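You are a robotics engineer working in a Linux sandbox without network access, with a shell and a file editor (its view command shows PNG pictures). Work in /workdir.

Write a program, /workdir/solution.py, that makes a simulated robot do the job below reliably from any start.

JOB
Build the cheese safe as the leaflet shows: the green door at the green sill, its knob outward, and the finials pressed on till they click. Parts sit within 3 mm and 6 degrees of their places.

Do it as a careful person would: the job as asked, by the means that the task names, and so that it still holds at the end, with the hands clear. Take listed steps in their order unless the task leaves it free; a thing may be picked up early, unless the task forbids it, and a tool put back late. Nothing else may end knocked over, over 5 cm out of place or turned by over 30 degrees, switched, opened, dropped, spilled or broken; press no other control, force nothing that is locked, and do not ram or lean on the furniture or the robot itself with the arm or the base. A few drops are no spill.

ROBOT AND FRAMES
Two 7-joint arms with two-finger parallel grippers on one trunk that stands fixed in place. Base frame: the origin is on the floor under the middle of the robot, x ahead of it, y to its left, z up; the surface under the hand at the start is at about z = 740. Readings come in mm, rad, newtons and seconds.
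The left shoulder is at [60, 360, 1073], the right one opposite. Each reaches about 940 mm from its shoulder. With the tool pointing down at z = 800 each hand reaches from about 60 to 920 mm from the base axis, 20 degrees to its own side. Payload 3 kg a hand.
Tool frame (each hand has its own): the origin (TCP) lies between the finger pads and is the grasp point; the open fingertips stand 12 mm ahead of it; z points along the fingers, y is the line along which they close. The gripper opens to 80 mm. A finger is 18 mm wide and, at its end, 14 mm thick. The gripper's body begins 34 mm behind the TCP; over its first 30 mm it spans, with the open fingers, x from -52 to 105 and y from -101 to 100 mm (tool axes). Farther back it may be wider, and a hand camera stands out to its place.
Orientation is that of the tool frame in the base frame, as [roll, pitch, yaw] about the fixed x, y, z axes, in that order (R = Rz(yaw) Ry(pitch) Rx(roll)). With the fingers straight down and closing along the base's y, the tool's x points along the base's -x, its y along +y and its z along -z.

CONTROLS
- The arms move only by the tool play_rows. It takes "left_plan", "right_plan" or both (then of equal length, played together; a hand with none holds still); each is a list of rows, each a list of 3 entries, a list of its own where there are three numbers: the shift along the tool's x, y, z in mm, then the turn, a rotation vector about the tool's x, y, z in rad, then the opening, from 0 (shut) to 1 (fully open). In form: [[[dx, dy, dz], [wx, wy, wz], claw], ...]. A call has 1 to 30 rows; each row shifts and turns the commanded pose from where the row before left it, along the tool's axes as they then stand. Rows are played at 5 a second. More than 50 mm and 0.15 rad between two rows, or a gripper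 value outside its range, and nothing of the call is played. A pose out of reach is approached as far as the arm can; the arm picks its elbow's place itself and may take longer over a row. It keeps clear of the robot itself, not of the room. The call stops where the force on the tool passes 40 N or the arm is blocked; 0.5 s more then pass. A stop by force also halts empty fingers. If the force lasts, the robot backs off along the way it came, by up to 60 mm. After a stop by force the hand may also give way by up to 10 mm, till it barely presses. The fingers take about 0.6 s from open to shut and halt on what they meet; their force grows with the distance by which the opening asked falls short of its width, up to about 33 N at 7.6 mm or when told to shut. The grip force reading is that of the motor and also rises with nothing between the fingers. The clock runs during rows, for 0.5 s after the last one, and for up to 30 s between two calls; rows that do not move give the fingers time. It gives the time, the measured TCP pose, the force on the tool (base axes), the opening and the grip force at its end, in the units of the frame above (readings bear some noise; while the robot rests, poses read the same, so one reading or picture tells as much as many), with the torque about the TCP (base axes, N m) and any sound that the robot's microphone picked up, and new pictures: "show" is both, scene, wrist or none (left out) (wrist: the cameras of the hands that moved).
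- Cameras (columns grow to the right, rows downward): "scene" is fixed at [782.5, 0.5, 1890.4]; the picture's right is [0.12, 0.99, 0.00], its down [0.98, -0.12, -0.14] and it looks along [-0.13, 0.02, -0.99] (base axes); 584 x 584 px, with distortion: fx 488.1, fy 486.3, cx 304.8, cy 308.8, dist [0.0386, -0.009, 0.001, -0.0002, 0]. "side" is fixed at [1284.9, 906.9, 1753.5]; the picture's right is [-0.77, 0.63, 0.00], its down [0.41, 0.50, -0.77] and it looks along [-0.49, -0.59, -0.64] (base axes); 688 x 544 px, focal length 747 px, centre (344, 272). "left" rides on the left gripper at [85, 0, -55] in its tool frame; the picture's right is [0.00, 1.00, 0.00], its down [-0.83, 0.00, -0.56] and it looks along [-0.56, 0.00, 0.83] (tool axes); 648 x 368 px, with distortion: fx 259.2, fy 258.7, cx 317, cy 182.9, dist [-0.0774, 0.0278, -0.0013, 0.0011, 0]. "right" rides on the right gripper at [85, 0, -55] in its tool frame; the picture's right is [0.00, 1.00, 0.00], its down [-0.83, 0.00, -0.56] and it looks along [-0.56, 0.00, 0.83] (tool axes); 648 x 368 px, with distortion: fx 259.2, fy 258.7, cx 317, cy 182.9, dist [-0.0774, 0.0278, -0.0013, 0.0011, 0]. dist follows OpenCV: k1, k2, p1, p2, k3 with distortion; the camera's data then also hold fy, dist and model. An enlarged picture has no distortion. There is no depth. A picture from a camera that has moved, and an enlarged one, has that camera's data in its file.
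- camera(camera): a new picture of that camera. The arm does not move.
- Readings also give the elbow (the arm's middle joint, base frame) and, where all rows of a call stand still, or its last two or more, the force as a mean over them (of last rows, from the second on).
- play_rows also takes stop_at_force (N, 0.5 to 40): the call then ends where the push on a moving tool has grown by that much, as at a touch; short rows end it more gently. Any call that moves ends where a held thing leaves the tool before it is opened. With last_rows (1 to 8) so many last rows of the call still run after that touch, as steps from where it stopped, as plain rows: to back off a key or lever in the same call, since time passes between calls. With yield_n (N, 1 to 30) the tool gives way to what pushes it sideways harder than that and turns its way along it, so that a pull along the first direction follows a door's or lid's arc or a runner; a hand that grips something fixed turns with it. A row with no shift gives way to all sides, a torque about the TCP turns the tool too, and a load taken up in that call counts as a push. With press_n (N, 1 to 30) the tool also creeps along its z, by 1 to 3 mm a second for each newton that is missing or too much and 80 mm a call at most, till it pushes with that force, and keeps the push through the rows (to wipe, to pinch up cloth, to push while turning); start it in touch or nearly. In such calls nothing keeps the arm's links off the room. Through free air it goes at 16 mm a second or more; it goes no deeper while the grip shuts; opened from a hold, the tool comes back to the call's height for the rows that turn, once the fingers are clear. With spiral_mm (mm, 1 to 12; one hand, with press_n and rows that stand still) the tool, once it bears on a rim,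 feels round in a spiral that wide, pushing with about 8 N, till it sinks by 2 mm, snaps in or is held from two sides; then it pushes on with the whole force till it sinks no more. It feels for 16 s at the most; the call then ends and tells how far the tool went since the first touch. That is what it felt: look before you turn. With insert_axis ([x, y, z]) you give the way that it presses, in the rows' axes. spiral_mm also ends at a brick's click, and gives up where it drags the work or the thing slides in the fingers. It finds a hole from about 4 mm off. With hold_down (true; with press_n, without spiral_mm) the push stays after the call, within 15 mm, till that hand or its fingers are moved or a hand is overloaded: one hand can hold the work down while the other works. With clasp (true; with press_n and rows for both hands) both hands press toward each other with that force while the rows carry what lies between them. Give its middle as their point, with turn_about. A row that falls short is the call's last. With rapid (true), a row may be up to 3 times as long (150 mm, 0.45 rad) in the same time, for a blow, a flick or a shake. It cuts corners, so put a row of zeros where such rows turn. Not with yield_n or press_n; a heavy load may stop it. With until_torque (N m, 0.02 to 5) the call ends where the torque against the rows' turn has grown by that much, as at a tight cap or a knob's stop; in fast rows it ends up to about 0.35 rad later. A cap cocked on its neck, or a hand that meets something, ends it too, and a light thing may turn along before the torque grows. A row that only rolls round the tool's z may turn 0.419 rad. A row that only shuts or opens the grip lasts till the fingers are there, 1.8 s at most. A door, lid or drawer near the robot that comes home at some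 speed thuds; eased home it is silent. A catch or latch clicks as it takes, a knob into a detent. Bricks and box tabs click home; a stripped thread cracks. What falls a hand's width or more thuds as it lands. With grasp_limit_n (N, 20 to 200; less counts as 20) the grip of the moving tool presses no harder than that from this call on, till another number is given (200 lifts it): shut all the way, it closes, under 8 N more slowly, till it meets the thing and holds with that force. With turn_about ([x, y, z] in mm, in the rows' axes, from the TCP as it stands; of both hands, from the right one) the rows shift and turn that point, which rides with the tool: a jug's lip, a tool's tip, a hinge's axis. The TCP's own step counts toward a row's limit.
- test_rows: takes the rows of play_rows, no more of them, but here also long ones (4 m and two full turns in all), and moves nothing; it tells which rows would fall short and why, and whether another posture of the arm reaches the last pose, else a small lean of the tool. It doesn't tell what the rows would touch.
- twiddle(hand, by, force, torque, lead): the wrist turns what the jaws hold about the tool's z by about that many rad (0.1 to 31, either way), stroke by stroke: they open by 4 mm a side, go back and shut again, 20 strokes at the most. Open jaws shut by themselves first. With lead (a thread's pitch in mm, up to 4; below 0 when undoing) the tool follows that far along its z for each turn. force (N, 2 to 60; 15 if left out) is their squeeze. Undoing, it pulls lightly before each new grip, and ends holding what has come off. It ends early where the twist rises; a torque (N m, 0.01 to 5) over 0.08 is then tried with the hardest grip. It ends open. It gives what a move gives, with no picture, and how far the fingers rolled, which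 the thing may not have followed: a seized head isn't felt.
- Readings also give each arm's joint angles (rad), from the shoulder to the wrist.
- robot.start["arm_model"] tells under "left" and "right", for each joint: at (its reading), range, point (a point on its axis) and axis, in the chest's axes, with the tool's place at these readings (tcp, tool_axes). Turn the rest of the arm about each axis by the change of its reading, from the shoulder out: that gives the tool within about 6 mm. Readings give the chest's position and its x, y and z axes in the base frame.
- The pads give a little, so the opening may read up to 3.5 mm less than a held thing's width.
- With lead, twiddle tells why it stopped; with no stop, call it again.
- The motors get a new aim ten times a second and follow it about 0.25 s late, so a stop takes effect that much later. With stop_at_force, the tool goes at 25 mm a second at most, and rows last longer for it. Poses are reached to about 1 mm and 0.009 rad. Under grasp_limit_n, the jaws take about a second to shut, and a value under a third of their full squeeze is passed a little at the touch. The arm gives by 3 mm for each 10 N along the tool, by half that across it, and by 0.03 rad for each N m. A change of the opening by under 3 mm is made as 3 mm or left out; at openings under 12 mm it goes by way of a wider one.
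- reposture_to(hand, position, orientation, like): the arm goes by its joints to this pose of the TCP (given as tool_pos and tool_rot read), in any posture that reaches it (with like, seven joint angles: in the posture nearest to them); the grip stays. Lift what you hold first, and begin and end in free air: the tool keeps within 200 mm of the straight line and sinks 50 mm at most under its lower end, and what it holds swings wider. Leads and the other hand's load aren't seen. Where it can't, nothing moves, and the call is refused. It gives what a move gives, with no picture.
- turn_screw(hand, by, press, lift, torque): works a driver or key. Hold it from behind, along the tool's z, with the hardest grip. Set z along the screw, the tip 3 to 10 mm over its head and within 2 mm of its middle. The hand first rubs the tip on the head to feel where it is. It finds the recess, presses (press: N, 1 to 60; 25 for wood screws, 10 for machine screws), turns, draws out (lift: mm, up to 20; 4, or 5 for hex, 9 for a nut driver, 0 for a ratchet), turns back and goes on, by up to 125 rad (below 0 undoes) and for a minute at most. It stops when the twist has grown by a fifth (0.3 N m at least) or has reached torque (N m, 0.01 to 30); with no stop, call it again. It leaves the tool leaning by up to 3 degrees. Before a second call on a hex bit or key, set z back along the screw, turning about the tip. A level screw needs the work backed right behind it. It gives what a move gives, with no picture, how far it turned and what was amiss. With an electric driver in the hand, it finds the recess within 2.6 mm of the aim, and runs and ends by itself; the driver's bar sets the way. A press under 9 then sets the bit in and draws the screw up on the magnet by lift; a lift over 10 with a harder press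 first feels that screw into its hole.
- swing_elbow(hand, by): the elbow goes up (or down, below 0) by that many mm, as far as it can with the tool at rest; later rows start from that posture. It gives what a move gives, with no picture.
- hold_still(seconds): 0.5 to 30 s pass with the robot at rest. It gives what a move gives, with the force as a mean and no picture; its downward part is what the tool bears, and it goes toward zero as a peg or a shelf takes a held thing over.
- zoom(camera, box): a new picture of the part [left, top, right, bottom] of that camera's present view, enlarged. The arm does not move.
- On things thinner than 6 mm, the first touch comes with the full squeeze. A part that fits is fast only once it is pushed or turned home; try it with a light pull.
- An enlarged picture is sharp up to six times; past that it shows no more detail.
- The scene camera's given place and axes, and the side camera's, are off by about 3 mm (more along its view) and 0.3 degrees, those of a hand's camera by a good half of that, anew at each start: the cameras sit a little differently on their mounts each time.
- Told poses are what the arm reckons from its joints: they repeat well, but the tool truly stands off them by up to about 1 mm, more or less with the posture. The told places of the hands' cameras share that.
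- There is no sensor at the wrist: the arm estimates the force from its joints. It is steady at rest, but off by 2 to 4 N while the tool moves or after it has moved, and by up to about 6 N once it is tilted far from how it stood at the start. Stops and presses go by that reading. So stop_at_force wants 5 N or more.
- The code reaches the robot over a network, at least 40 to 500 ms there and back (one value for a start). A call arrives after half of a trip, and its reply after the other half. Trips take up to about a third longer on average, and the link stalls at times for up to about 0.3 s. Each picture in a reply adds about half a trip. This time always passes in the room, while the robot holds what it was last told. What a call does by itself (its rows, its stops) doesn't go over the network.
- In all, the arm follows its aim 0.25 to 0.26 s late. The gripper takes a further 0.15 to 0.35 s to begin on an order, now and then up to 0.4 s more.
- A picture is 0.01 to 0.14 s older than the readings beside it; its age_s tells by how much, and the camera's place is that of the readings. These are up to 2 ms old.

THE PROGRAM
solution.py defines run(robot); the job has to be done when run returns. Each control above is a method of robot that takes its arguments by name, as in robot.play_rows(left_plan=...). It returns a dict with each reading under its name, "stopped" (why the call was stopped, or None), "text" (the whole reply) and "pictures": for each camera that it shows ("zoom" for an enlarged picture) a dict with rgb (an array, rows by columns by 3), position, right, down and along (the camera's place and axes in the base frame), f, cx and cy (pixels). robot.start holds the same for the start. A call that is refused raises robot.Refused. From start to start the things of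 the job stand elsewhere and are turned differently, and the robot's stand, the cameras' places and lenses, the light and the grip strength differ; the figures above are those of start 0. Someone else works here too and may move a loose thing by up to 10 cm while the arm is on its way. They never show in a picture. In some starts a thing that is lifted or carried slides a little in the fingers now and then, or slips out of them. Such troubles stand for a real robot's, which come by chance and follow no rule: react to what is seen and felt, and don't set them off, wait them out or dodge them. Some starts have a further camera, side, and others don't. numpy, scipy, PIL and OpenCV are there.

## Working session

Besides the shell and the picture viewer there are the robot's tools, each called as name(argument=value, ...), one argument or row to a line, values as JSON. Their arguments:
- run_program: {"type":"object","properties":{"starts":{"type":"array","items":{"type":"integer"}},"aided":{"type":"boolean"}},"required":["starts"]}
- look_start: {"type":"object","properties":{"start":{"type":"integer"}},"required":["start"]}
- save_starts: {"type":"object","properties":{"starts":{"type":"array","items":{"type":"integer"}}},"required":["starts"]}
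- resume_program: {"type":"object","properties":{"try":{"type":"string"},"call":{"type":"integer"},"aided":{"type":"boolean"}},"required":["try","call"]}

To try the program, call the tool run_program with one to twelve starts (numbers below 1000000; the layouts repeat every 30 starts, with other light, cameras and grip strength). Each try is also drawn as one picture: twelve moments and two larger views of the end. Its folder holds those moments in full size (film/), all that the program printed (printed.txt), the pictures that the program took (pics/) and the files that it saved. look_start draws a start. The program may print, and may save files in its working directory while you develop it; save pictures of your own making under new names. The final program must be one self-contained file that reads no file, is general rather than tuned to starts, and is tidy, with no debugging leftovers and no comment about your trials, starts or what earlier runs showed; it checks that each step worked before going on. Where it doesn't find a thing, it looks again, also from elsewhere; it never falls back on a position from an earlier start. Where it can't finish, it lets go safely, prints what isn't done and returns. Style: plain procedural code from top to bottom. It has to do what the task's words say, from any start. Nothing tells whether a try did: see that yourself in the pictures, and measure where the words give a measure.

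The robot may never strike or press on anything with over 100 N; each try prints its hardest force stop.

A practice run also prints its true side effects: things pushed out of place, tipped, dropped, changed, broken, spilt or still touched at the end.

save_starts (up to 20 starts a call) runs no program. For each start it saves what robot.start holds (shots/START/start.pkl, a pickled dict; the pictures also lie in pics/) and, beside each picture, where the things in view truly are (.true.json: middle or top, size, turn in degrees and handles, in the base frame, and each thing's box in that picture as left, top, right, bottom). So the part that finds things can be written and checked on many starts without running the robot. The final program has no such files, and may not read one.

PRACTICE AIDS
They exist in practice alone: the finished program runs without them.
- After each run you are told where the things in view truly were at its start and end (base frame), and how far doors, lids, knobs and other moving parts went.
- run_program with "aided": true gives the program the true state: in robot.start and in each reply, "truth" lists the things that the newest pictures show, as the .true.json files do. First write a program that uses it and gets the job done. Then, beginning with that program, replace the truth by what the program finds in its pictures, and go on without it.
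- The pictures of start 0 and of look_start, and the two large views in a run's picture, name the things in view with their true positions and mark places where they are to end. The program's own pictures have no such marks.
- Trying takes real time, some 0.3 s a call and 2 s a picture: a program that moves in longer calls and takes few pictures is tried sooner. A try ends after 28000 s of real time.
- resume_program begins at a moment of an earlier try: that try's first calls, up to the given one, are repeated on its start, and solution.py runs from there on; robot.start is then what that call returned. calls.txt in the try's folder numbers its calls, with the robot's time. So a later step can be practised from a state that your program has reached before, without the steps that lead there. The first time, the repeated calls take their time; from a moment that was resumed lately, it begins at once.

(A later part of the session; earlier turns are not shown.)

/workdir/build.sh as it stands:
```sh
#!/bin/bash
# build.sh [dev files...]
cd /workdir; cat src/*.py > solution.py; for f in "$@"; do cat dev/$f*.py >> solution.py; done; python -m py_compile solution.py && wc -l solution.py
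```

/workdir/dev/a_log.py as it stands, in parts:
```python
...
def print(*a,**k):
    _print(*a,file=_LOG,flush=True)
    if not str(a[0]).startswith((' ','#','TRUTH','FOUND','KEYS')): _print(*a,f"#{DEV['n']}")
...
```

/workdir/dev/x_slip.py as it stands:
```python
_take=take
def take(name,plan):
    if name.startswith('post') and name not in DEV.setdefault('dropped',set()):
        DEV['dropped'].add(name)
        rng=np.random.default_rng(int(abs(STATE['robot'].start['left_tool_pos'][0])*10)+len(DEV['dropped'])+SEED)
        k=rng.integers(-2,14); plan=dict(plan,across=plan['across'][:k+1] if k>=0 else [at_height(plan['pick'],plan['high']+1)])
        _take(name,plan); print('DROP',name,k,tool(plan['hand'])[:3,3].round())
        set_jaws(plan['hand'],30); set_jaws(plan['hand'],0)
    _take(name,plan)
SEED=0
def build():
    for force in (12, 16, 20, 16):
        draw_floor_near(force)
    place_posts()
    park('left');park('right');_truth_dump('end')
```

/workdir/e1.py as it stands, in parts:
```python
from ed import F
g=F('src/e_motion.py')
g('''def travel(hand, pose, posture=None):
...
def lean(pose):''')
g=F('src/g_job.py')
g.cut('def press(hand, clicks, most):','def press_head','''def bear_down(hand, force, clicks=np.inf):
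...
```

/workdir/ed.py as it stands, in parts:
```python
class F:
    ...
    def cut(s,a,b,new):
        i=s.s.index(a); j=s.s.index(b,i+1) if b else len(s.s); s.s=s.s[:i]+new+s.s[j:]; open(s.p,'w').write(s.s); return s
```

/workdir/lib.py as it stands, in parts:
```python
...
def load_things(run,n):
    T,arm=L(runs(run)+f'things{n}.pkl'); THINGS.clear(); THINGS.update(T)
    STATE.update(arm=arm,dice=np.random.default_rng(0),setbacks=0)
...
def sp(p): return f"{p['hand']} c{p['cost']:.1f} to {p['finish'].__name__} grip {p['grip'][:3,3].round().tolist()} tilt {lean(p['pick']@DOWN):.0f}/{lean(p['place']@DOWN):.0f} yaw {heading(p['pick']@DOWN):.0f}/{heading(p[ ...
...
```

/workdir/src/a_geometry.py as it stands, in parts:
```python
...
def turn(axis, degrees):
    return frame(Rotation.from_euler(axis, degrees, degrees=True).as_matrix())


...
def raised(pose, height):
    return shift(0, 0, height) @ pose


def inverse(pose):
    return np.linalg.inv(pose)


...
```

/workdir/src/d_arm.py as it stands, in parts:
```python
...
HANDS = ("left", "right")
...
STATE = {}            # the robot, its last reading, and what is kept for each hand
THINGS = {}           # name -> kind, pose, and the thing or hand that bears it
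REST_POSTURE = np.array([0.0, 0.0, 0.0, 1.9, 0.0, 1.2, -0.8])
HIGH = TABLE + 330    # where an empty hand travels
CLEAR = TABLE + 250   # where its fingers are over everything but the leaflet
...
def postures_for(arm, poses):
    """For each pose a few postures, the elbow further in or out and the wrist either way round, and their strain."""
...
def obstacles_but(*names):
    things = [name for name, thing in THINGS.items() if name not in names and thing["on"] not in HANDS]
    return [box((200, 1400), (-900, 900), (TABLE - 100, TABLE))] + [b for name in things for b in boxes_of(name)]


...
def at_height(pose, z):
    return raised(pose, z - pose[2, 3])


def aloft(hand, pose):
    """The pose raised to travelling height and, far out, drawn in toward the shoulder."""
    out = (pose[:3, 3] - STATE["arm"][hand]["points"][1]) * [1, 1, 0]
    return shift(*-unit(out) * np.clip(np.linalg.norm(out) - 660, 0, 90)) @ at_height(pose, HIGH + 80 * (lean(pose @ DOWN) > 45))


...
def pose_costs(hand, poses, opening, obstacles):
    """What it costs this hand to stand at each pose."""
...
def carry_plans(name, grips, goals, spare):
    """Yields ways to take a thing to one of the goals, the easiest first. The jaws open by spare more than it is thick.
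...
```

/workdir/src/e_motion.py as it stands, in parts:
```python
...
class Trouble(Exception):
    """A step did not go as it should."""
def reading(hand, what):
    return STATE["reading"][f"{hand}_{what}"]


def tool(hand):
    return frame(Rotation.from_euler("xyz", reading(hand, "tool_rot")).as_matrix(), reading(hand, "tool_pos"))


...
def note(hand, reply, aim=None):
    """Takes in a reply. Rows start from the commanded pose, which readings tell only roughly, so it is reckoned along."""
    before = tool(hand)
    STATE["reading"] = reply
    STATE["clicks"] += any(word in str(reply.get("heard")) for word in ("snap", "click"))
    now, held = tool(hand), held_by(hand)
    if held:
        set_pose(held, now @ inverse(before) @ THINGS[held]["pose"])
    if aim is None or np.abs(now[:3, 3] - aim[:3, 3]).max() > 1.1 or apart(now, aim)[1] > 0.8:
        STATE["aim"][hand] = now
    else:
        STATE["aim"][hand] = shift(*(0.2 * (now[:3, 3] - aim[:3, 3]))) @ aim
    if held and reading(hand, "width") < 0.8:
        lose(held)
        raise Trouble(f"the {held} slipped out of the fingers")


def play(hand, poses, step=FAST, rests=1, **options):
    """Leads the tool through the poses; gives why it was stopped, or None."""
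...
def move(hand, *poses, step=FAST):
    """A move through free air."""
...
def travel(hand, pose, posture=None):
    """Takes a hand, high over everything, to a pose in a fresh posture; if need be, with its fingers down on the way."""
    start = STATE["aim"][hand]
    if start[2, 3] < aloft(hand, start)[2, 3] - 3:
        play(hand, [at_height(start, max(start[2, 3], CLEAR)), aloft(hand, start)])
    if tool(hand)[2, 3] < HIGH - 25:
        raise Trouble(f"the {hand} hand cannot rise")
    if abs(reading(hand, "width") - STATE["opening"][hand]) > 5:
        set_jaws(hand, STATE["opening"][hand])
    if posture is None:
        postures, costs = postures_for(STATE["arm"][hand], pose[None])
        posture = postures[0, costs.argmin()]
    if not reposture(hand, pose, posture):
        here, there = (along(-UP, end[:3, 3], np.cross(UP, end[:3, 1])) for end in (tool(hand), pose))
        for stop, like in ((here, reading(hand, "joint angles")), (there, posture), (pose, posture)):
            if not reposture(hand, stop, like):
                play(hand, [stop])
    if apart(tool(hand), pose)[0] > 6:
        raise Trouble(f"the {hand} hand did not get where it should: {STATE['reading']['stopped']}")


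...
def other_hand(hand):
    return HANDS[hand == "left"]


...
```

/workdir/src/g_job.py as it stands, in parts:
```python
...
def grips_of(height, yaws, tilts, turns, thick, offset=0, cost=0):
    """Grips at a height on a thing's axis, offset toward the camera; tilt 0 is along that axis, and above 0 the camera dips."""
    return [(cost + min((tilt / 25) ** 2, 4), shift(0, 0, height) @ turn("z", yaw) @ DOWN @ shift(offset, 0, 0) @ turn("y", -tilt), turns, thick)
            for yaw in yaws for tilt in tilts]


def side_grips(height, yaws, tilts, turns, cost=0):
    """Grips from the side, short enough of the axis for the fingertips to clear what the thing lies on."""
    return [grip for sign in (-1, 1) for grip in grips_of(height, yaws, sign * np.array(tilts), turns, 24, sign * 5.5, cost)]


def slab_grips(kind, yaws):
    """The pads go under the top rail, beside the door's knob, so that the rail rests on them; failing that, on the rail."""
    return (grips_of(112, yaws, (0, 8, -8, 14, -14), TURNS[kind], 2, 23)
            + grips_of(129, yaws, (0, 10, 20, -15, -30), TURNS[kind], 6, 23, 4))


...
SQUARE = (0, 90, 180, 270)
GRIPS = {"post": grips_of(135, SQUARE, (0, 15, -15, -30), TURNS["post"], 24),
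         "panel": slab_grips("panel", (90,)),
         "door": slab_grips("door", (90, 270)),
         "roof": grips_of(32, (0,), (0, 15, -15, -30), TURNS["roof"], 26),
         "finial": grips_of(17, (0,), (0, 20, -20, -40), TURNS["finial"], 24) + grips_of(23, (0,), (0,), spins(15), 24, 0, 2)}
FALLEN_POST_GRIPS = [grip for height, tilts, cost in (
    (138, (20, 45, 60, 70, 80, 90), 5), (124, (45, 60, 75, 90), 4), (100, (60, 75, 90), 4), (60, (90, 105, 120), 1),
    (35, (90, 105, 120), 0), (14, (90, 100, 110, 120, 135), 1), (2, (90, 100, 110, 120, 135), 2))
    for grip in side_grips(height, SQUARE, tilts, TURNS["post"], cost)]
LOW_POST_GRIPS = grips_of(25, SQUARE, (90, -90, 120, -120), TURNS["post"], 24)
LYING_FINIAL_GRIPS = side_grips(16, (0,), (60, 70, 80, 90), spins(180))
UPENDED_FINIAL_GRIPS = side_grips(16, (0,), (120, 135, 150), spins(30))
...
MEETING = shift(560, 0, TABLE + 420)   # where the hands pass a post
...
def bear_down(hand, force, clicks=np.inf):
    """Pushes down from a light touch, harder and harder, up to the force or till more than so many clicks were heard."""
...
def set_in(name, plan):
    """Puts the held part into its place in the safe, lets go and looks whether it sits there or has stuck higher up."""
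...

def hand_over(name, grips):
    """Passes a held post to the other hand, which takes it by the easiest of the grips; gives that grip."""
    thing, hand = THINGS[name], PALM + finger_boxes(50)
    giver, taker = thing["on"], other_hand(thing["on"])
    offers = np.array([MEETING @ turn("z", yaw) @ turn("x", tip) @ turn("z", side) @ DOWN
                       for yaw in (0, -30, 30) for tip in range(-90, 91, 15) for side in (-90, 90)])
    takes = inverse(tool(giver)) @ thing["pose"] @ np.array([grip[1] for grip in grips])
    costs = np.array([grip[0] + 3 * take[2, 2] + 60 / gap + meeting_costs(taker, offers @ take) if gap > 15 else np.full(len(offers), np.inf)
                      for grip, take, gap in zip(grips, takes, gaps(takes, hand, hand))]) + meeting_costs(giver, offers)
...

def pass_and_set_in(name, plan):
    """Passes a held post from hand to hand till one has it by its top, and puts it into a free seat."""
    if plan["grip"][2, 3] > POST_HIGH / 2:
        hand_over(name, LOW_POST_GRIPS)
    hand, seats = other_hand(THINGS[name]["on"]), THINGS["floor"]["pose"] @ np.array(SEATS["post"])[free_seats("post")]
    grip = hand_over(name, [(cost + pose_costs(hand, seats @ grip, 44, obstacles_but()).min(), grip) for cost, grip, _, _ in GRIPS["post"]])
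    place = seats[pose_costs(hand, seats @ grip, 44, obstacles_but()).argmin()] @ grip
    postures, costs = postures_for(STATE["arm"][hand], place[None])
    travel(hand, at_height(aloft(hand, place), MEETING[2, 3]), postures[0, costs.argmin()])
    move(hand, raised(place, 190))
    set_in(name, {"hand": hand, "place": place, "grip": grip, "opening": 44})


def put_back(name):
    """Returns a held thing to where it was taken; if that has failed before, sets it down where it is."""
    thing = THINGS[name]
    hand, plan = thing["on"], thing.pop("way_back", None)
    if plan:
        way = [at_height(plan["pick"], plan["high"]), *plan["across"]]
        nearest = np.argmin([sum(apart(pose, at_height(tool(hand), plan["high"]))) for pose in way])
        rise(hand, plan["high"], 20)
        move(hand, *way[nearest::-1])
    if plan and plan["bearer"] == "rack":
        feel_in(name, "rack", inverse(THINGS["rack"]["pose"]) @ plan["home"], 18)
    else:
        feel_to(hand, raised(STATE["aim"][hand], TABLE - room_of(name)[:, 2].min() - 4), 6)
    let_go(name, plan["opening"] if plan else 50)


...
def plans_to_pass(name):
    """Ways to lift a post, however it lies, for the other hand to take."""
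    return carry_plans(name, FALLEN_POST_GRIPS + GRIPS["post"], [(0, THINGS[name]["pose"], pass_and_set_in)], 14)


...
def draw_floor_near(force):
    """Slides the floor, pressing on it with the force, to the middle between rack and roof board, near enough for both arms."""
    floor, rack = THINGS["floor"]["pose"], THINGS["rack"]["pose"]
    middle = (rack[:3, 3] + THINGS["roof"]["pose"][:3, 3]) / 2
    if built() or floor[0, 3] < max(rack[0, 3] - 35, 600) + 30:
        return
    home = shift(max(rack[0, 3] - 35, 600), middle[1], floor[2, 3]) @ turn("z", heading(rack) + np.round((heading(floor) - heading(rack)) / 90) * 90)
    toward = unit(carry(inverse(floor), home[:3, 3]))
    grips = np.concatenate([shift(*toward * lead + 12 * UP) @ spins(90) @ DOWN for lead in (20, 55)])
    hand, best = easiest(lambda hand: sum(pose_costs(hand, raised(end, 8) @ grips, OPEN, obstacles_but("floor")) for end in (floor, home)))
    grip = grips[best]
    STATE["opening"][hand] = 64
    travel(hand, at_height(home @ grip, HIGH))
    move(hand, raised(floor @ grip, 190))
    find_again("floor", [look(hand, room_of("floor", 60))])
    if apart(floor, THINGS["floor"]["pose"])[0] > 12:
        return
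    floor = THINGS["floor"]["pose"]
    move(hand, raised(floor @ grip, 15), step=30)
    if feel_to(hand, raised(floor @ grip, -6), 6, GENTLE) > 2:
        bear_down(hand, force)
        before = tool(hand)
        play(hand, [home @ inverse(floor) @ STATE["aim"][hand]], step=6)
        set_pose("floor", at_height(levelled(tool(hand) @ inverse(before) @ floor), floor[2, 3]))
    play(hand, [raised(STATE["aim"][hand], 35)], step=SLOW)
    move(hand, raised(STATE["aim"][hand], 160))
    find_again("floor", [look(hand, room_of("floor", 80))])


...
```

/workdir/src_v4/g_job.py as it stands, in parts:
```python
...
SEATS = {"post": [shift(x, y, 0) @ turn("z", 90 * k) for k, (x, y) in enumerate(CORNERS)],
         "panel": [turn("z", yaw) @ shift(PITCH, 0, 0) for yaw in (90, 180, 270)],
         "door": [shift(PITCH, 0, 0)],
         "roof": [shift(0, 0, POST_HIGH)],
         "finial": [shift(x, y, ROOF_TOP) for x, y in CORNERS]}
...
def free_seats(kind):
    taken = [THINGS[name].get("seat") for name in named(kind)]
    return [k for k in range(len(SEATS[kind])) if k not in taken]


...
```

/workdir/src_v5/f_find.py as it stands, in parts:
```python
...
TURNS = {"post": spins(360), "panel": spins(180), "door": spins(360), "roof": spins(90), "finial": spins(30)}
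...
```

```bash
cd /workdir && cp -r src src_v6 && cat src/f_find.py && cat dev/c_diag.py
```

```text
# ---------------------------------------------------------------- finding the things

PARTS = [f"post {k}" for k in (1, 2, 3, 4)] + [f"panel {k}" for k in (1, 2, 3)] + ["door", "roof"] + [f"finial {k}" for k in (1, 2, 3, 4)]
FLAT = ("panel", "door")
ROOF_TOP = POST_HIGH + ROOF_THICK
# The places of the parts in the safe, and the turns that leave a part looking the same.
SEATS = {"post": [shift(x, y, 0) @ turn("z", 90 * k) for k, (x, y) in enumerate(CORNERS)],
         "panel": [turn("z", yaw) @ shift(PITCH, 0, 0) for yaw in (90, 180, 270)],
         "door": [shift(PITCH, 0, 0)],
         "roof": [shift(0, 0, POST_HIGH)],
         "finial": [shift(x, y, ROOF_TOP) for x, y in CORNERS]}
TURNS = {"post": spins(360), "panel": spins(180), "door": spins(360), "roof": spins(90), "finial": spins(30)}
# How far a part may sit off in the fingers (tool axes, mm and degrees).
PLAY = {"post": (2.5, 1.5, 4, 1, 3, 1), "panel": (10, 1.5, 4, 1, 4, 1), "door": (10, 1.5, 4, 1, 4, 1),
        "roof": (3, 2, 4, 2, 3.5, 4), "finial": (3, 2, 4, 2, 6, 2)}
# How each large thing is searched for: its shape, its height, its turns, and points on it of a known colour.
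FULL_RACK = combined([(RACK, np.eye(4))] + [(model, shift(x, y, z)) for x in RACK_SLOTS for model, y, z in ((POST, 100, 26), (PANEL, -40, 12))])
SEARCHES = {
    "floor": (FLOOR, FLOOR_THICK, 360, [(97, y, 0) for y in range(-44, 45, 11)], cool),
    "roof": (ROOF, BOARD_THICK + 10, 90, [(x, y, 55) for x in (-7, 7) for y in (-7, 7)], green),
    "rack": (FULL_RACK, 0, 360, [(RACK_SLOTS[-1], y, 145) for y in range(-100, 21, 20)], green),
    "board": (BOARD, 0, 180, [], green),
    "leaflet": (LEAFLET, 0, 360, [(96 - 134 * k, y, 264 * k) for k in (0.1, 0.5, 0.9) for y in (-195, -100, 0, 100, 195)], white)}


def add_thing(name, pose, on=None):
    THINGS[name] = {"kind": name.split()[0], "pose": pose, "on": on}


def named(*kinds):
    return [name for name, thing in THINGS.items() if thing["kind"] in kinds]


def built():
    return [name for name, thing in THINGS.items() if thing["on"] == "floor"]


def loose(kind):
    return [name for name in named(kind) if name not in built()]


def missing(*kinds):
    return [name for name in PARTS if name.split()[0] in kinds and name not in THINGS]


def upright(name):
    return lean(THINGS[name]["pose"]) < 8


def free_seats(kind):
    taken = [THINGS[name]["seat"] for name in named(kind) if name in built()]
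    return [k for k in range(len(SEATS[kind])) if k not in taken]


def note_seat(name):
    """Counts a part as built if it sits in a free seat, and tells whether it does."""
    thing = THINGS[name]
    for k in free_seats(thing["kind"]):
        for pose in THINGS["floor"]["pose"] @ SEATS[thing["kind"]][k] @ TURNS[thing["kind"]]:
            mm, degrees = apart(pose, thing["pose"])
            if mm < 6 and degrees < 20:
                thing.update(pose=pose, on="floor", seat=k)
                return True
    return False


def boxes_but(*names):
    """The boxes of all things that stand about, but these."""
    return [b for name, thing in THINGS.items() if name not in names + ("leaflet",) and thing["on"] not in HANDS for b in boxes_of(name)]


def laden(name):
    """The shape of a thing with all that it bears, and the boxes of the other things."""
    names = [other for other, thing in THINGS.items() if name in (other, thing["on"])]
    parts = [(SHAPES[THINGS[other]["kind"]], inverse(THINGS[name]["pose"]) @ THINGS[other]["pose"]) for other in names]
    return combined(parts), boxes_but(*names)


def ground(point, reach):
    """The corners of the room over the table round a point."""
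    return corners_of([box(point[0] + np.array([-reach, reach]), point[1] + np.array([-reach, reach]), (TABLE, TABLE + 60))])


def survey(round_number):
    """Pictures of the whole table from both hands, which then stand aside, and from the fixed cameras."""
    views = []
    for hand in HANDS:
        park(other_hand(hand))
        STATE["opening"][hand] = OPEN
        for x, yaw in ((520, 0), (660, -160)):
            travel(hand, shift(x, SIDE[hand] * (200 + 90 * (round_number % 3)), HIGH + 110) @ turn("z", SIDE[hand] * yaw) @ DOWN)
            views.append(look(hand))
        park(hand)
    return views + [look(camera) for camera in STATE["camera"] if camera not in HANDS]


def find(kind, views, near=None):
    """The pose of a large thing, or None."""
    model, height, turns, marks, colour = SEARCHES[kind]
    found = []
    for guess in search(views, model, shift(0, 0, TABLE + height), range(0, turns, 3), marks, colour, near):
        pose, support = fit(views, model, guess, (8, 8, 3, 0, 0, 4))
        if support > 0.24 and (not marks or colour_at(views, carry(pose, marks), colour) > 0.35):
            found.append((support, at_height(pose, TABLE + height)))
    return max(found, key=lambda f: f[0])[1] if found else None


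def find_kit(views, patient):
    """Finds the floor, the rack with its parts, the roof on its board and the leaflet."""
    poses = {kind: find(kind, views) for kind in ("floor", "roof", "rack")}
    for kind, radius in (("board", 130), ("leaflet", 400)):
        poses[kind] = None if poses["roof"] is None else find(kind, views, (poses["roof"][:3, 3], radius))
    for kind, pose in poses.items():
        if pose is None and (kind != "leaflet" or patient):
            raise Trouble(f"the {kind} was not found")
    if carry(inverse(poses["board"]), poses["roof"][:3, 3])[0] > 0:
        poses["board"] = poses["board"] @ turn("z", 180)
    for kind, pose in poses.items():
        if pose is not None:
            add_thing(kind, pose, "board" if kind == "roof" else None)
    for k, x in enumerate(RACK_SLOTS, 1):
        add_thing(f"post {k}", poses["rack"] @ shift(x, 100, 26), "rack")
        add_thing(f"panel {k}" if k < 4 else "door", poses["rack"] @ shift(x, -40, 12), "rack")


def refit(name, views, spread, axes=None, starts=None, least=0.28):
    """Puts right what is noted of a thing that should be about where it was, or at one of the starts."""
    if THINGS[name]["on"] in HANDS:
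        views = [dict(view, hiders=view["hands"]) for view in views]
    model, others = laden(name)
    pose, support = best_fit(views, model, starts or [THINGS[name]["pose"]], spread, axes, others)
    if support < least:
        raise Trouble(f"the {name} is not where it was")
    set_pose(name, pose)


def refit_bearer(name, views):
    refit(name, views, (5, 5, 2, 0, 0, 2.5))


def refit_held(name, views):
    """Finds how a held thing sits in the fingers; it may have slid down or tipped in them."""
    thing, hand = THINGS[name], tool(THINGS[name]["on"])
    slides = (0, 7) if thing["kind"] in FLAT else (0, 7, 14, 21, 28)
    starts = [raised(hand @ turn("y", tip) @ inverse(hand) @ thing["pose"], -slide) for slide in slides for tip in (0, -7, 7)]
    refit(name, views, PLAY[thing["kind"]], hand, starts)


def in_step(view, name):
    """The view with its camera shifted so that it shows the thing where that is noted."""
    model, others = laden(name)
    pose, support = fit([view], model, THINGS[name]["pose"], (6, 6, 6, 0, 0, 0), None, others)
    return dict(view, pose=THINGS[name]["pose"] @ inverse(pose) @ view["pose"]) if support > 0.28 else view


def find_again(name, views):
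    """Finds the floor, the rack or the board, with what it bears, anywhere near where it was."""
    pose, z = THINGS[name]["pose"], TABLE + SEARCHES[name][1]
    guesses = search(views, laden(name)[0], shift(0, 0, z), heading(pose) + np.arange(-42, 43, 3), near=(pose[:3, 3], 150))
    refit(name, views, (8, 8, 3, 0, 0, 4), None, [pose, *guesses], 0.22)
    set_pose(name, at_height(THINGS[name]["pose"], z))


def read_grooves(name, views):
    """Fits an upright post and finds which way its grooves face."""
    pose, others = THINGS[name]["pose"], boxes_but(name)
    fits = [[fit([view], POST, pose @ spin, (6, 6, 1, 0, 0, 3), None, others) for view in views] for spin in spins(90)]
    best = max(fits, key=lambda found: sum(agreement([view], POST, f[0], others) for view, f in zip(views, found)))
    pose, support = max(best, key=lambda f: f[1])
    if support < 0.28:
        lose(name)
        raise Trouble(f"the {name} is not where it was")
    THINGS[name].update(pose=pose, read=True)


def top_under(points):
    """The height of the floor, the roof, the rack, the board or the table under each point."""
    tops = np.full(np.shape(points)[:-1], TABLE)
    for pose, half in [b for name in named("floor", "roof", "rack", "board") for b in boxes_of(name, "boxes")]:
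        local = carry(inverse(pose), points)
        tops = np.where((np.abs(local[..., :2]) < half[:2]).all(-1) & (local[..., 2] > 0), np.maximum(tops, pose[2, 3] + half[2]), tops)
    return tops


def at_rest(pose):
    """A post's pose with its height and lean put right, if it stands or lies on something level."""
    if lean(pose) < 3:
        return levelled(pose)
    middle = pose @ POST_MIDDLE
    z = top_under(carry(pose, [(0, 0, 10), (0, 0, 70), (0, 0, 130)])).max() + 12
    lying = along(middle[:3, 2] * [1, 1, 0], (middle[0, 3], middle[1, 3], z), UP) @ spins(90)
    nearest = min(lying, key=lambda flat: apart(flat, middle)[1])
    return nearest @ inverse(POST_MIDDLE) if abs(lean(pose) - 90) < 3 and max(apart(nearest, middle)) < 12 else pose


def inspect_post(name, earlier=()):
    """Finds from close by how a post stands or lies."""
    views = [*earlier, *look_round(room_of(name, 20), 3)]
    pose, support = fit_post(views, THINGS[name]["pose"] @ POST_MIDDLE, boxes_but(name))
    if support < 0.25:
        lose(name)
        raise Trouble(f"the {name} is not where it was")
    THINGS[name].update(pose=at_rest(pose), read=True)
    note_seat(name)


def find_post(name):
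    """Looks round the place where a post was lost for whatever is shaped like one."""
    last = STATE["lost at"][name] @ POST_MIDDLE
    middle = last[:3, 3] + (variety(3) - variety(3)) * 60
    views = look_round(ground(middle, 190), 3, stereo=True)
    points = unexplained(np.vstack([surface_points(views[k:k + 3]) for k in (0, 3, 6)]), obstacles_but())
    bars = bars_in(points[np.linalg.norm((points - middle)[:, :2], axis=1) < 300], 3)
    pose, support = max((fit_post(views, bar, boxes_but()) for bar in [last] + [raised(bar, -7) for bar in bars]), key=lambda found: found[1])
    if support < 0.28:
        raise Trouble(f"the {name} was not found")
    add_thing(name, pose)
    inspect_post(name, views[::3])


def find_slab(name, overview):
    """Looks for a panel, the door or the roof where it was lost, in the rack, on the board and in the safe."""
    kind, last = name.split()[0], STATE["lost at"][name]
    places = [(THINGS["floor"]["pose"] @ SEATS[kind][k], None) for k in free_seats(kind)]
    if kind in FLAT:
        slots = [THINGS["rack"]["pose"] @ shift(x, -40, 12) for x in RACK_SLOTS]
        places += [(slot, "rack") for slot in slots if all(apart(slot, THINGS[other]["pose"])[0] > 30 for other in named(*FLAT))]
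    elif find(kind, overview) is not None:
        places.append((find(kind, overview), "board"))
    for pose, bearer in sorted(places, key=lambda place: apart(place[0], last)[0]) + [(last, None)]:
        add_thing(name, pose, bearer)
        with suppress(Trouble):
            starts = [pose @ turn("y", tip) for tip in (0, -7, 7)] + [raised(pose, height) for height in (8, 16, 24)]
            refit(name, look_round(room_of(name, 20), 2), (6, 6, 4, 2, 3, 4), None, starts)
            note_seat(name)
            return
    del THINGS[name]
    raise Trouble(f"the {name} was not found")


def spot_finial(name, views):
    """Notes roughly where a finial is that is not known yet, if the views show one."""
    floor = THINGS["floor"]["pose"]
    greens = [b for other in named("door", "finial") for b in boxes_of(other)] + placed(floor, [box((89, 105), (-50, 50), (-1, 1))])
    greens = [(pose, half + 5) for pose, half in greens + placed(THINGS["roof"]["pose"], ROOF["bulk"][1:])]
    levels = [(0, None), (BOARD_THICK, None), (FLOOR_THICK + 6, None)] + [(FLOOR_THICK + ROOF_TOP, (floor[:3, 3], 135))] * ("roof" in built())
    score, spot = max((green_spot(views, TABLE + z + FINIAL_MIDDLE[2], obstacles_but(), greens, near) for z, near in levels), key=lambda found: found[0])
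    if score > 0.36:
        add_thing(name, shift(*(spot - FINIAL_MIDDLE)))


def find_finial(name, overview):
    """Looks for a finial all over the table, and from close by where it was lost or round the safe."""
    if name not in STATE["lost at"]:
        spot_finial(name, overview)
    if name not in THINGS:
        place = STATE["lost at"].get(name, THINGS["floor"]["pose"])[:3, 3]
        spot_finial(name, overview + look_round(ground(place, 200), 3))


def rest_finial(name):
    """Puts right the height and the lean of a finial that stands or lies on something level."""
    pose = THINGS[name]["pose"]
    middle, axis = carry(pose, FINIAL_MIDDLE), pose[:3, 2]
    level_axis, height = (UP, FINIAL_MIDDLE[2]) if lean(pose) < 12 else (unit(axis * [1, 1, 0]), 12)
    z = top_under(middle) + height
    if axis @ level_axis > np.cos(12 * DEG) and abs(middle[2] - z) < 6:
        middle[2], axis = z, level_axis
    set_pose(name, along(axis, middle, -UP if axis[2] < 1 else (1, 0, 0)) @ shift(*-FINIAL_MIDDLE))


def inspect_finial(name):
    """Finds from two sides how a loose finial lies."""
    middle = carry(THINGS[name]["pose"], FINIAL_MIDDLE)
    pose = finial_in(look_round(middle + corners_of([box((-38, 38), (-38, 38), (-20, 20))]), 2), middle)
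    if pose is None:
        lose(name)
        raise Trouble(f"the {name} is not where it was")
    set_pose(name, pose)
    rest_finial(name)
    note_seat(name)
def _truth_dump(tag):
    t=[]
    for c in STATE['camera']:
        if c not in HANDS: STATE['robot'].camera(camera=c); t+=DEV['truth'] or []
    t={(x['name'],str(x.get('centre'))):x for x in t}.values()
    print('TRUTH',tag,'; '.join(f"{x['name'].split()[-1]} {[int(v) for v in x['centre']]} {x.get('yaw') or 0:.0f}"+(f" t{x['tilt']}" if x.get('tilt') else '') for x in t if 'centre' in x and x['name'].split()[-1] in('floor','post','panel','door','roof','finial')))
_ts=take_stock
def take_stock(n):
    DEV['quiet']=n==0
    try: _ts(n)
    finally:
        DEV['quiet']=False
        if n: _truth_dump('at stock'); pickle.dump(({k:{a:b for a,b in t.items() if a!='way_back'} for k,t in THINGS.items()},STATE['arm']),open(f'things{n}.pkl','wb'))
    print('FOUND','; '.join(f"{n} {_show(t['pose'])}" for n,t in THINGS.items() if 'seat' not in t and (n.split()[0] not in('post','panel','door') or t['pose'][2,2]<.99)))
_find=find
def find(kind,views,near=None):
    P=_find(kind,views,near)
    m=SEARCHES[kind]
    print('    find',kind,None if P is None else (round(_fit(views,m[0],P,(1,1,3,0,0,.5))[1],2), float(round(colour_at(views,carry(P,m[3]),m[4]),2)) if m[3] else ''))
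    return P
_rg=read_grooves
def read_grooves(name,views):
    DEV['quiet']=True
    try: _rg(name,views)
    finally: DEV['quiet']=False
    P=THINGS[name]['pose']; print('    grooves',name,_show(P))
_fi=finial_in
def finial_in(views,point):
    DEV['quiet']=True; P=_fi(views,point); DEV['quiet']=False
    print('    finial_in',[v['tag'] for v in views],np.round(point).tolist(),None if P is None else (np.round(carry(P,[0,0,16.5]),1).tolist(),np.round(P[:3,2],2).tolist()))
    return P
_bf=best_fit
def best_fit(views,model,starts,spread,axes=None,others=()):
    q=DEV.get('quiet'); DEV['quiet']=True
    P,s=_bf(views,model,starts,spread,axes,others); DEV['quiet']=q
    pose=starts[0]; A=pose if axes is None else axes; D=inverse(A)@P@inverse(pose)@A
    kind=_kind(model)
    print(f"    fit{len(DEV['fits'])} {kind}{'H' if DEV.get('held') else '' if len(starts)==1 else '*'} {[v.get('tag') for v in views]} s{s:.2f} d{np.round(D[:3,3],1).tolist()} r{np.round(rotvec(D[:3,:3])/DEG,1).tolist()} -> {_show(P)}")
    if DEV.get('held') and (apart(D,np.eye(4))[0]>5 or apart(D,np.eye(4))[1]>4): print(f"SLID {kind} #{DEV['n']} s{s:.2f} d{np.round(D[:3,3],1).tolist()} r{np.round(rotvec(D[:3,:3])/DEG,1).tolist()}")
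    DEV['fits'].append(dict(views=[{k:x for k,x in v.items() if k!='rgb'} for v in views],model=kind if kind!='comb' else model,pose=pose,starts=starts,spread=spread,axes=axes,others=others,result=P))
    return P,s
_rh=refit_held
def refit_held(name,views):
    DEV['held']=True
    try: _rh(name,views)
    finally: DEV['held']=False
_fp=fit_post
def fit_post(views,middle,others):
    DEV['quiet']=True; P,s=_fp(views,middle,others); DEV['quiet']=False
    print(f"    fit_post from {middle[:3,3].round().tolist()} s{s:.2f} mid {carry(P,[0,0,78]).round(1).tolist()} z{P[:3,2].round(2).tolist()} x{P[:3,0].round(2).tolist()}")
    return P,s
_gs=green_spot
def green_spot(*a):
    r=_gs(*a); print(f"    green {r[0]:.2f} {r[1].tolist()}"); return r
PATIENCE=6
```

```bash
cd /workdir && cat > e2.py <<'EOF'
from ed import F
g=F('src/g_job.py')
g('''def slab_grips(kind, yaws):''','''def askew(grips):
    """The grips, each also turned a little either way; the fingers turn the thing true as they shut."""
    return [(cost, grip, np.concatenate([turns @ grip @ turn("z", skew) @ inverse(grip) for skew in (0, -12, 12)]), thick + 3)
            for cost, grip, turns, thick in grips]


def slab_grips(kind, yaws):''')
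g('''LOW_POST_GRIPS = grips_of(25, SQUARE, (90, -90, 120, -120), TURNS["post"], 24)
''','''HEMMED_POST_GRIPS = askew([grip for height in range(12, 133, 8) for grip in side_grips(height, SQUARE, (95, 108), TURNS["post"])])
LOW_POST_GRIPS = [grip for height in (8, 75) for grip in grips_of(height, SQUARE, (90, -90, 120, -120), TURNS["post"], 24)]
''')
g.cut('def pass_and_set_in','def put_back','''def pass_and_set_in(name, plan):
    """Passes a held post from hand to hand till one that reaches a free seat has it by its top, and puts it in."""
    seats, height = THINGS["floor"]["pose"] @ np.array(SEATS["post"])[free_seats("post")], plan["grip"][2, 3]
    grips = {hand: [(cost + setting_costs(hand, seats @ grip).min(), grip) for cost, grip, _, _ in GRIPS["post"]] for hand in HANDS}
    able = [hand for hand in HANDS if min(cost for cost, _ in grips[hand]) < np.inf]
    if not able:
        raise Trouble(f"no hand reaches a seat for the {name}")
    while height > 80 or other_hand(THINGS[name]["on"]) not in able:
        height = hand_over(name, LOW_POST_GRIPS)[2, 3]
    hand = other_hand(THINGS[name]["on"])
    grip = hand_over(name, grips[hand])
    place = seats[setting_costs(hand, seats @ grip).argmin()] @ grip
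    postures, costs = postures_for(STATE["arm"][hand], place[None])
    travel(hand, at_height(aloft(hand, place), MEETING[2, 3]), postures[0, costs.argmin()])
    move(hand, raised(place, 190))
    set_in(name, {"hand": hand, "place": place, "grip": grip, "opening": 44})


''')
g('''def hand_over(name, grips):''','''def setting_costs(hand, poses):
    """What it costs this hand to come down on each pose with a post."""
    return sum(pose_costs(hand, raised(poses, height), 44, obstacles_but()) for height in (0, 190))


def hand_over(name, grips):''')
g('''    return carry_plans(name, FALLEN_POST_GRIPS + GRIPS["post"], [(0, THINGS[name]["pose"], pass_and_set_in)], 14)
''','''    goals = [(0, THINGS[name]["pose"], pass_and_set_in)]
    return chain(carry_plans(name, FALLEN_POST_GRIPS + GRIPS["post"], goals, 14), carry_plans(name, HEMMED_POST_GRIPS, goals, 11))
''')
g('''        bear_down(hand, force)
        before = tool(hand)
        play(hand, [home @ inverse(floor) @ STATE["aim"][hand]], step=6)
''','''        before = tool(hand)
        for _ in range(3):
            bear_down(hand, force)
            if not play(hand, [at_height(home @ inverse(floor) @ before, STATE["aim"][hand][2, 3])], step=6):
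                break
''')
g('for force in (12, 16, 20, 16):','for force in (16, 20, 24, 20, 16, 24):')
e=F('src/e_motion.py')
e('''    start = STATE["aim"][hand]
    if start[2, 3] < aloft(hand, start)[2, 3] - 3:
        play(hand, [at_height(start, max(start[2, 3], CLEAR)), aloft(hand, start)])
    if tool(hand)[2, 3] < HIGH - 25:
''','''    start = STATE["aim"][hand]
    if start[2, 3] < aloft(hand, start)[2, 3] - 3:
        play(hand, [at_height(start, max(start[2, 3], CLEAR)), aloft(hand, start)])
    if tool(hand)[2, 3] < HIGH - 25:
        play(hand, [aloft(hand, start) @ turn("z", -30 * np.sign(reading(hand, "joint angles")[6] - REST_POSTURE[6]))])
    if tool(hand)[2, 3] < HIGH - 25:
''')
x=F('dev/x_slip.py'); x('(12, 16, 20, 16)','(16, 20, 24, 20, 16, 24)')
EOF
python e2.py && ./build.sh && cat lib.py | head -60 && cat t37.py
```

```text
1946 solution.py
import glob,pickle,json,time
for _f in sorted(glob.glob('/workdir/src/*.py')): exec(compile(open(_f).read(),_f,'exec'))
from PIL import Image
def L(f): return pickle.load(open(f,'rb'))
def draw(view,items,scale=1,others=()):
    im=cv2.resize(np.clip(view['rgb'],0,255).astype(np.uint8),None,fx=scale,fy=scale,interpolation=cv2.INTER_CUBIC)
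    for (m,T),col in zip(items,[(0,255,255),(255,0,255),(255,255,255),(0,0,255)]*9):
        P,_=edge_points(view,m,T,others,1500)
        for u in project(view,P): cv2.circle(im,tuple(np.rint((u*scale-.5)*8).astype(int)),6,col,-1,cv2.LINE_AA,3)
    return im
def tile(ims,out,cols):
    w=max(i.shape[1] for i in ims);h=max(i.shape[0] for i in ims)
    W=Image.new('RGB',(cols*w,(len(ims)+cols-1)//cols*h))
    for k,i in enumerate(ims): W.paste(Image.fromarray(i),(k%cols*w,k//cols*h))
    W.save(out)
def show(T): return f"{np.round(T[:3,3],2).tolist()} yaw {heading(T):.2f} lean {lean(T):.2f}"
def runs(n): return sorted(glob.glob(f"/workdir/runs/{n}" if "_" in str(n) else f"/workdir/runs/{int(n):03d}_*"))[0]+"/"
def picture(d,tag):
    if isinstance(tag,int): tag=[f.split('/')[-1][:-5] for f in sorted(glob.glob(d+'pics/*.json'),key=lambda f:int(f.split('/')[-1].split('_')[0])) if '/000_' not in f and 'true' not in f][tag]
    p=json.load(open(d+'pics/'+tag+'.json')); p['rgb']=np.array(Image.open(d+'pics/'+tag+'.png').convert('RGB')); return p
def loadfit(n,k):
    d=runs(n); f=dict(L(d+'fits.pkl')[k])
    f['views']=[dict(v,rgb=as_view(picture(d,v['tag']))['rgb']) for v in f['views']]
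    if isinstance(f['model'],str): f['model']=SHAPES[f['model']]
    return f
def load_things(run,n):
    T,arm=L(runs(run)+f'things{n}.pkl'); THINGS.clear(); THINGS.update(T)
    STATE.update(arm=arm,dice=np.random.default_rng(0),setbacks=0)
def why(name,grips,spare):
    ob=obstacles_but(name); out=[]
    for c,g,turns,thick in grips:
        for P in THINGS[name]['pose']@turns@g:
            if abs(P[2,1])>.72 or P[2,2]>0.2: continue
            P=P[None]; out.append((round(lean(P[0]@DOWN)),round(heading(P[0]@DOWN)),g[:3,3].round().tolist(),round(way_gaps(P,PALM,ob)[0]),round(way_gaps(P,finger_boxes(thick+spare),ob)[0]),round(way_gaps(P,PALM,boxes_of(name))[0]),[round(float(pose_costs(h,P,thick+spare,ob)[0]),1) for h in HANDS]))
    return out
def sp(p): return f"{p['hand']} c{p['cost']:.1f} to {p['finish'].__name__} grip {p['grip'][:3,3].round().tolist()} tilt {lean(p['pick']@DOWN):.0f}/{lean(p['place']@DOWN):.0f} yaw {heading(p['pick']@DOWN):.0f}/{heading(p['place']@DOWN):.0f} at {p['place'][:3,3].round().tolist()}"
def unbuild():
    for k,x in enumerate(RACK_SLOTS,1):
        add_thing(f"post {k}",THINGS['rack']['pose']@shift(x,100,26),'rack'); add_thing(f"panel {k}" if k<4 else 'door',THINGS['rack']['pose']@shift(x,-40,12),'rack')
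    add_thing('roof',THINGS['board']['pose']@shift(-30,0,22),'board')
    for n in named('finial'):
        if n in built(): del THINGS[n]
from lib import *
import lib,sys
load_things('025_start0',3); n='post 3'; THINGS[n]['pose']=at_rest(THINGS[n]['pose'])
t=time.time(); P=list(islice(plans_to_pass(n),3)); print([sp(p) for p in P],time.time()-t)
def meet(giver,own,grips):
    taker=other_hand(giver); hand=PALM+finger_boxes(50)
    offers = np.array([MEETING @ turn("z", yaw) @ turn("x", tip) @ turn("z", side) @ DOWN for yaw in (0, -30, 30) for tip in range(-90, 91, 15) for side in (-90, 90)])
    takes=inverse(own)@np.array([g[1] for g in grips]); G=gaps(takes,hand,hand)
    costs = np.array([grip[0] + 3 * take[2, 2] + 60 / gap + meeting_costs(taker, offers @ take) if gap > 15 else np.full(len(offers), np.inf) for grip, take, gap in zip(grips, takes, G)]) + meeting_costs(giver, offers)
    w,o=np.unravel_index(costs.argmin(),costs.shape)
    return f"n{np.isfinite(costs).any(1).sum()} c{costs.min():.1f} gap{G[w]:.0f} giver z{offers[o][:3,2].round(1)} x{offers[o][:3,0].round(1)} taker z{(offers[o]@takes[w])[:3,2].round(1)} x{(offers[o]@takes[w])[:3,0].round(1)}"
THINGS[n]['on']='right'
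for c,g,_,_ in (FALLEN_POST_GRIPS+LOW_POST_GRIPS+GRIPS['post'][:4]):
    if abs(g[1,1])<.9 or g[1,1]<0: continue
    t=time.time(); print(g[2,3].round(),round(lean(g@DOWN)),'camup' if g[2,0]>0 else 'camdn',meet('right',g,GRIPS['post'] if g[2,3]<70 else LOW_POST_GRIPS),round(time.time()-t,1))
```

```bash
cd /workdir && cat > t39.py <<'EOF'
from lib import *
import lib,sys
for run,k in (('029_start9',8),('029_start29',6)):
    load_things(run,k); n='post 1'
    t=time.time(); P=list(islice(plans_to_pass(n),3)); print([sp(p) for p in P],time.time()-t)
EOF
python t39.py; python t37.py | cut -c1-60
```

```text
['right c4.9 to pass_and_set_in grip [6.0, 0.0, 52.0] tilt 18/18 yaw 93/93 at [665.0, -282.0, 785.0]', 'right c5.1 to pass_and_set_in grip [6.0, 0.0, 20.0] tilt 5/5 yaw 93/93 at [670.0, -251.0, 785.0]', 'right c5.1 to pass_and_set_in grip [6.0, 0.0, 60.0] tilt 18/18 yaw 93/93 at [664.0, -290.0, 785.0]'] 2.374886989593506
['left c4.8 to pass_and_set_in grip [-0.0, -6.0, 100.0] tilt 18/18 yaw -91/-91 at [672.0, 234.0, 786.0]', 'left c5.0 to pass_and_set_in grip [-0.0, -6.0, 68.0] tilt 5/5 yaw -91/-91 at [678.0, 203.0, 786.0]', 'left c5.0 to pass_and_set_in grip [-0.0, -6.0, 108.0] tilt 18/18 yaw -91/-91 at [670.0, 242.0, 786.0]'] 2.2839322090148926
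['right c6.0 to pass_and_set_in grip [-6.0, 0.0, 14.0] tilt 
138.0 20 camup n17 c5.4 gap30 giver z[ 0.   1.  -0.3] x[-0. 
138.0 45 camup n21 c4.7 gap30 giver z[ 0.   1.  -0.3] x[-0. 
138.0 60 camup n22 c4.6 gap30 giver z[ 0.  1. -0.] x[-0. -0.
138.0 70 camup n18 c4.6 gap30 giver z[ 0.  1. -0.] x[-0. -0.
138.0 80 camup n17 c4.6 gap30 giver z[-0.5  0.9 -0. ] x[-0. 
138.0 90 camup n15 c4.6 gap30 giver z[ 0.  1. -0.] x[-0. -0.
138.0 20 camdn n15 c5.4 gap30 giver z[ 0.   1.  -0.3] x[-0. 
138.0 45 camdn n22 c4.7 gap30 giver z[ 0.   1.  -0.3] x[-0. 
138.0 60 camdn n21 c4.6 gap30 giver z[ 0.  1. -0.] x[-0. -0.
138.0 70 camdn n14 c4.6 gap30 giver z[ 0.  1. -0.] x[-0.  0.
138.0 80 camdn n16 c4.6 gap30 giver z[-0.5  0.9 -0. ] x[-0. 
138.0 90 camdn n14 c4.6 gap30 giver z[ 0.  1. -0.] x[-0.  0.
124.0 45 camup n21 c4.7 gap30 giver z[ 0.   1.  -0.3] x[-0. 
124.0 60 camup n20 c4.6 gap30 giver z[ 0.  1. -0.] x[-0. -0.
124.0 75 camup n14 c4.7 gap30 giver z[ 0.   1.  -0.3] x[-0. 
124.0 90 camup n15 c4.6 gap30 giver z[ 0.  1. -0.] x[-0. -0.
124.0 45 camdn n19 c4.7 gap30 giver z[ 0.   1.  -0.3] x[-0. 
124.0 60 camdn n15 c4.6 gap30 giver z[ 0.  1. -0.] x[-0. -0.
124.0 75 camdn n14 c4.7 gap30 giver z[ 0.   1.  -0.3] x[-0. 
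124.0 90 camdn n8 c4.6 gap30 giver z[ 0.  1. -0.] x[-0.  0. 
100.0 60 camup n10 c4.6 gap30 giver z[ 0.  1. -0.] x[-0. -0.
100.0 75 camup n9 c4.7 gap30 giver z[ 0.   1.  -0.3] x[-0.  
100.0 90 camup n8 c4.6 gap30 giver z[ 0.  1. -0.] x[-0. -0. 
100.0 60 camdn n11 c4.6 gap30 giver z[ 0.  1. -0.] x[-0. -0.
100.0 75 camdn n8 c4.7 gap30 giver z[ 0.   1.  -0.3] x[-0.  
100.0 90 camdn n4 c4.6 gap30 giver z[ 0.  1. -0.] x[-0.  0. 
60.0 90 camup n5 c3.9 gap30 giver z[-0.4  0.8 -0.5] x[-0.3  
60.0 105 camup n8 c2.9 gap30 giver z[-0.4  0.8 -0.5] x[-0.3 
60.0 120 camup n16 c2.0 gap30 giver z[-0.5  0.8 -0.3] x[-0.1
60.0 90 camdn n8 c3.9 gap30 giver z[-0.4  0.8 -0.5] x[ 0.2 -
60.0 105 camdn n16 c2.9 gap30 giver z[-0.4  0.8 -0.5] x[ 0.2
60.0 120 camdn n16 c2.0 gap30 giver z[-0.5  0.8 -0.3] x[ 0.1
35.0 90 camup n7 c3.9 gap30 giver z[-0.4  0.8 -0.5] x[-0.3  
35.0 105 camup n16 c2.8 gap30 giver z[-0.4  0.8 -0.5] x[-0.3
35.0 120 camup n16 c1.9 gap30 giver z[-0.5  0.8 -0.3] x[-0.1
35.0 90 camdn n16 c3.9 gap30 giver z[-0.4  0.8 -0.5] x[ 0.2 
35.0 105 camdn n16 c2.8 gap30 giver z[-0.4  0.8 -0.5] x[ 0.2
35.0 120 camdn n16 c1.9 gap30 giver z[-0.5  0.8 -0.3] x[ 0.1
14.0 90 camup n10 c3.9 gap30 giver z[-0.4  0.8 -0.5] x[-0.3 
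14.0 100 camup n16 c3.1 gap30 giver z[-0.4  0.8 -0.5] x[-0.3
14.0 110 camup n16 c2.5 gap30 giver z[-0.5  0.8 -0.3] x[-0.1
14.0 120 camup n16 c1.9 gap30 giver z[-0.5  0.8 -0.3] x[-0.1
14.0 135 camup n16 c1.3 gap30 giver z[ 0.   1.  -0.3] x[-0. 
14.0 90 camdn n16 c3.9 gap30 giver z[-0.4  0.8 -0.5] x[ 0.2 
14.0 100 camdn n16 c3.1 gap30 giver z[-0.4  0.8 -0.5] x[ 0.2
14.0 110 camdn n16 c2.5 gap30 giver z[-0.5  0.8 -0.3] x[ 0.1
14.0 120 camdn n16 c1.9 gap30 giver z[-0.5  0.8 -0.3] x[ 0.1
14.0 135 camdn n16 c1.3 gap30 giver z[ 0.   1.  -0.3] x[-0. 
2.0 90 camup n16 c3.9 gap30 giver z[-0.4  0.8 -0.5] x[-0.3  
2.0 100 camup n16 c3.1 gap30 giver z[-0.4  0.8 -0.5] x[-0.3 
2.0 110 camup n16 c2.5 gap30 giver z[-0.5  0.8 -0.3] x[-0.1 
2.0 120 camup n16 c1.9 gap30 giver z[-0.5  0.8 -0.3] x[-0.1 
2.0 135 camup n16 c1.3 gap30 giver z[ 0.   1.  -0.3] x[-0.  
2.0 90 camdn n16 c3.9 gap30 giver z[-0.4  0.8 -0.5] x[ 0.2 -
2.0 100 camdn n16 c3.1 gap30 giver z[-0.4  0.8 -0.5] x[ 0.2 
2.0 110 camdn n16 c2.5 gap30 giver z[-0.5  0.8 -0.3] x[ 0.1 
2.0 120 camdn n16 c1.9 gap30 giver z[-0.5  0.8 -0.3] x[ 0.1 
2.0 135 camdn n16 c1.3 gap30 giver z[ 0.   1.  -0.3] x[-0.  
8.0 90 camdn n16 c3.9 gap30 giver z[-0.4  0.8 -0.5] x[ 0.2 -
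8.0 90 camup n16 c3.9 gap30 giver z[-0.4  0.8 -0.5] x[-0.3  
8.0 120 camdn n16 c1.9 gap30 giver z[-0.5  0.8 -0.3] x[ 0.1 
8.0 120 camup n16 c1.9 gap30 giver z[-0.5  0.8 -0.3] x[-0.1 
75.0 90 camdn n4 c4.6 gap30 giver z[ 0.  1. -0.] x[-0.  0.  
75.0 90 camup n4 c4.6 gap30 giver z[ 0.  1. -0.] x[-0. -0. -
75.0 120 camdn n2 c6.8 gap16 giver z[ 0.   1.  -0.3] x[-0.  
75.0 120 camup n0 cinf gap6 giver z[ 0. -1. -0.] x[-0.  0. -
135.0 0 camdn n20 c6.6 gap30 giver z[ 0.4  0.6 -0.7] x[-0.4 
135.0 15 camdn n19 c5.7 gap30 giver z[ 0.   0.9 -0.5] x[-0. 
135.0 15 camup n21 c5.7 gap30 giver z[ 0.   0.9 -0.5] x[-0. 
135.0 30 camup n21 c5.0 gap30 giver z[ 0.   1.  -0.3] x[-0. 
```

```bash
cd /workdir && sed -e 's/g\[2,3\]<70/g[2,3]<=80/' -e "s/(FALLEN_POST_GRIPS+LOW_POST_GRIPS+GRIPS\['post'\]\[:4\])/(LOW_POST_GRIPS+[g for g in HEMMED_POST_GRIPS if 65<g[1][2,3]<95])/" t37.py > t40.py && python t40.py | cut -c1-40
```

```text
['right c6.0 to pass_and_set_in grip [-6
8.0 90 camdn n16 c3.9 gap30 giver z[-0.4
8.0 90 camup n16 c3.9 gap30 giver z[-0.4
8.0 120 camdn n16 c1.9 gap30 giver z[-0.
8.0 120 camup n16 c1.9 gap30 giver z[-0.
75.0 90 camdn n7 c3.9 gap30 giver z[-0.4
75.0 90 camup n3 c4.1 gap30 giver z[ 0. 
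75.0 120 camdn n16 c2.0 gap30 giver z[-0
75.0 120 camup n15 c2.0 gap30 giver z[-0
68.0 95 camup n4 c3.5 gap30 giver z[-0.4
68.0 108 camup n8 c2.7 gap30 giver z[-0.
68.0 95 camdn n8 c3.5 gap30 giver z[-0.4
68.0 108 camdn n16 c2.7 gap30 giver z[-0
76.0 95 camup n3 c3.7 gap30 giver z[ 0. 
76.0 108 camup n6 c2.7 gap30 giver z[-0.
76.0 95 camdn n8 c3.5 gap30 giver z[-0.4
76.0 108 camdn n16 c2.7 gap30 giver z[-0
84.0 95 camup n4 c4.6 gap30 giver z[ 0. 
84.0 108 camup n4 c6.3 gap17 giver z[ 0.
84.0 95 camdn n4 c4.6 gap30 giver z[ 0. 
84.0 108 camdn n4 c6.1 gap18 giver z[ 0.
92.0 95 camup n4 c4.6 gap30 giver z[ 0. 
92.0 108 camup n4 c6.3 gap17 giver z[-0.
92.0 95 camdn n4 c4.8 gap28 giver z[ 0. 
92.0 108 camdn n2 c7.6 gap16 giver z[-0.
```

```bash
cd /workdir && ./build.sh a c
```

```text
2063 solution.py
```

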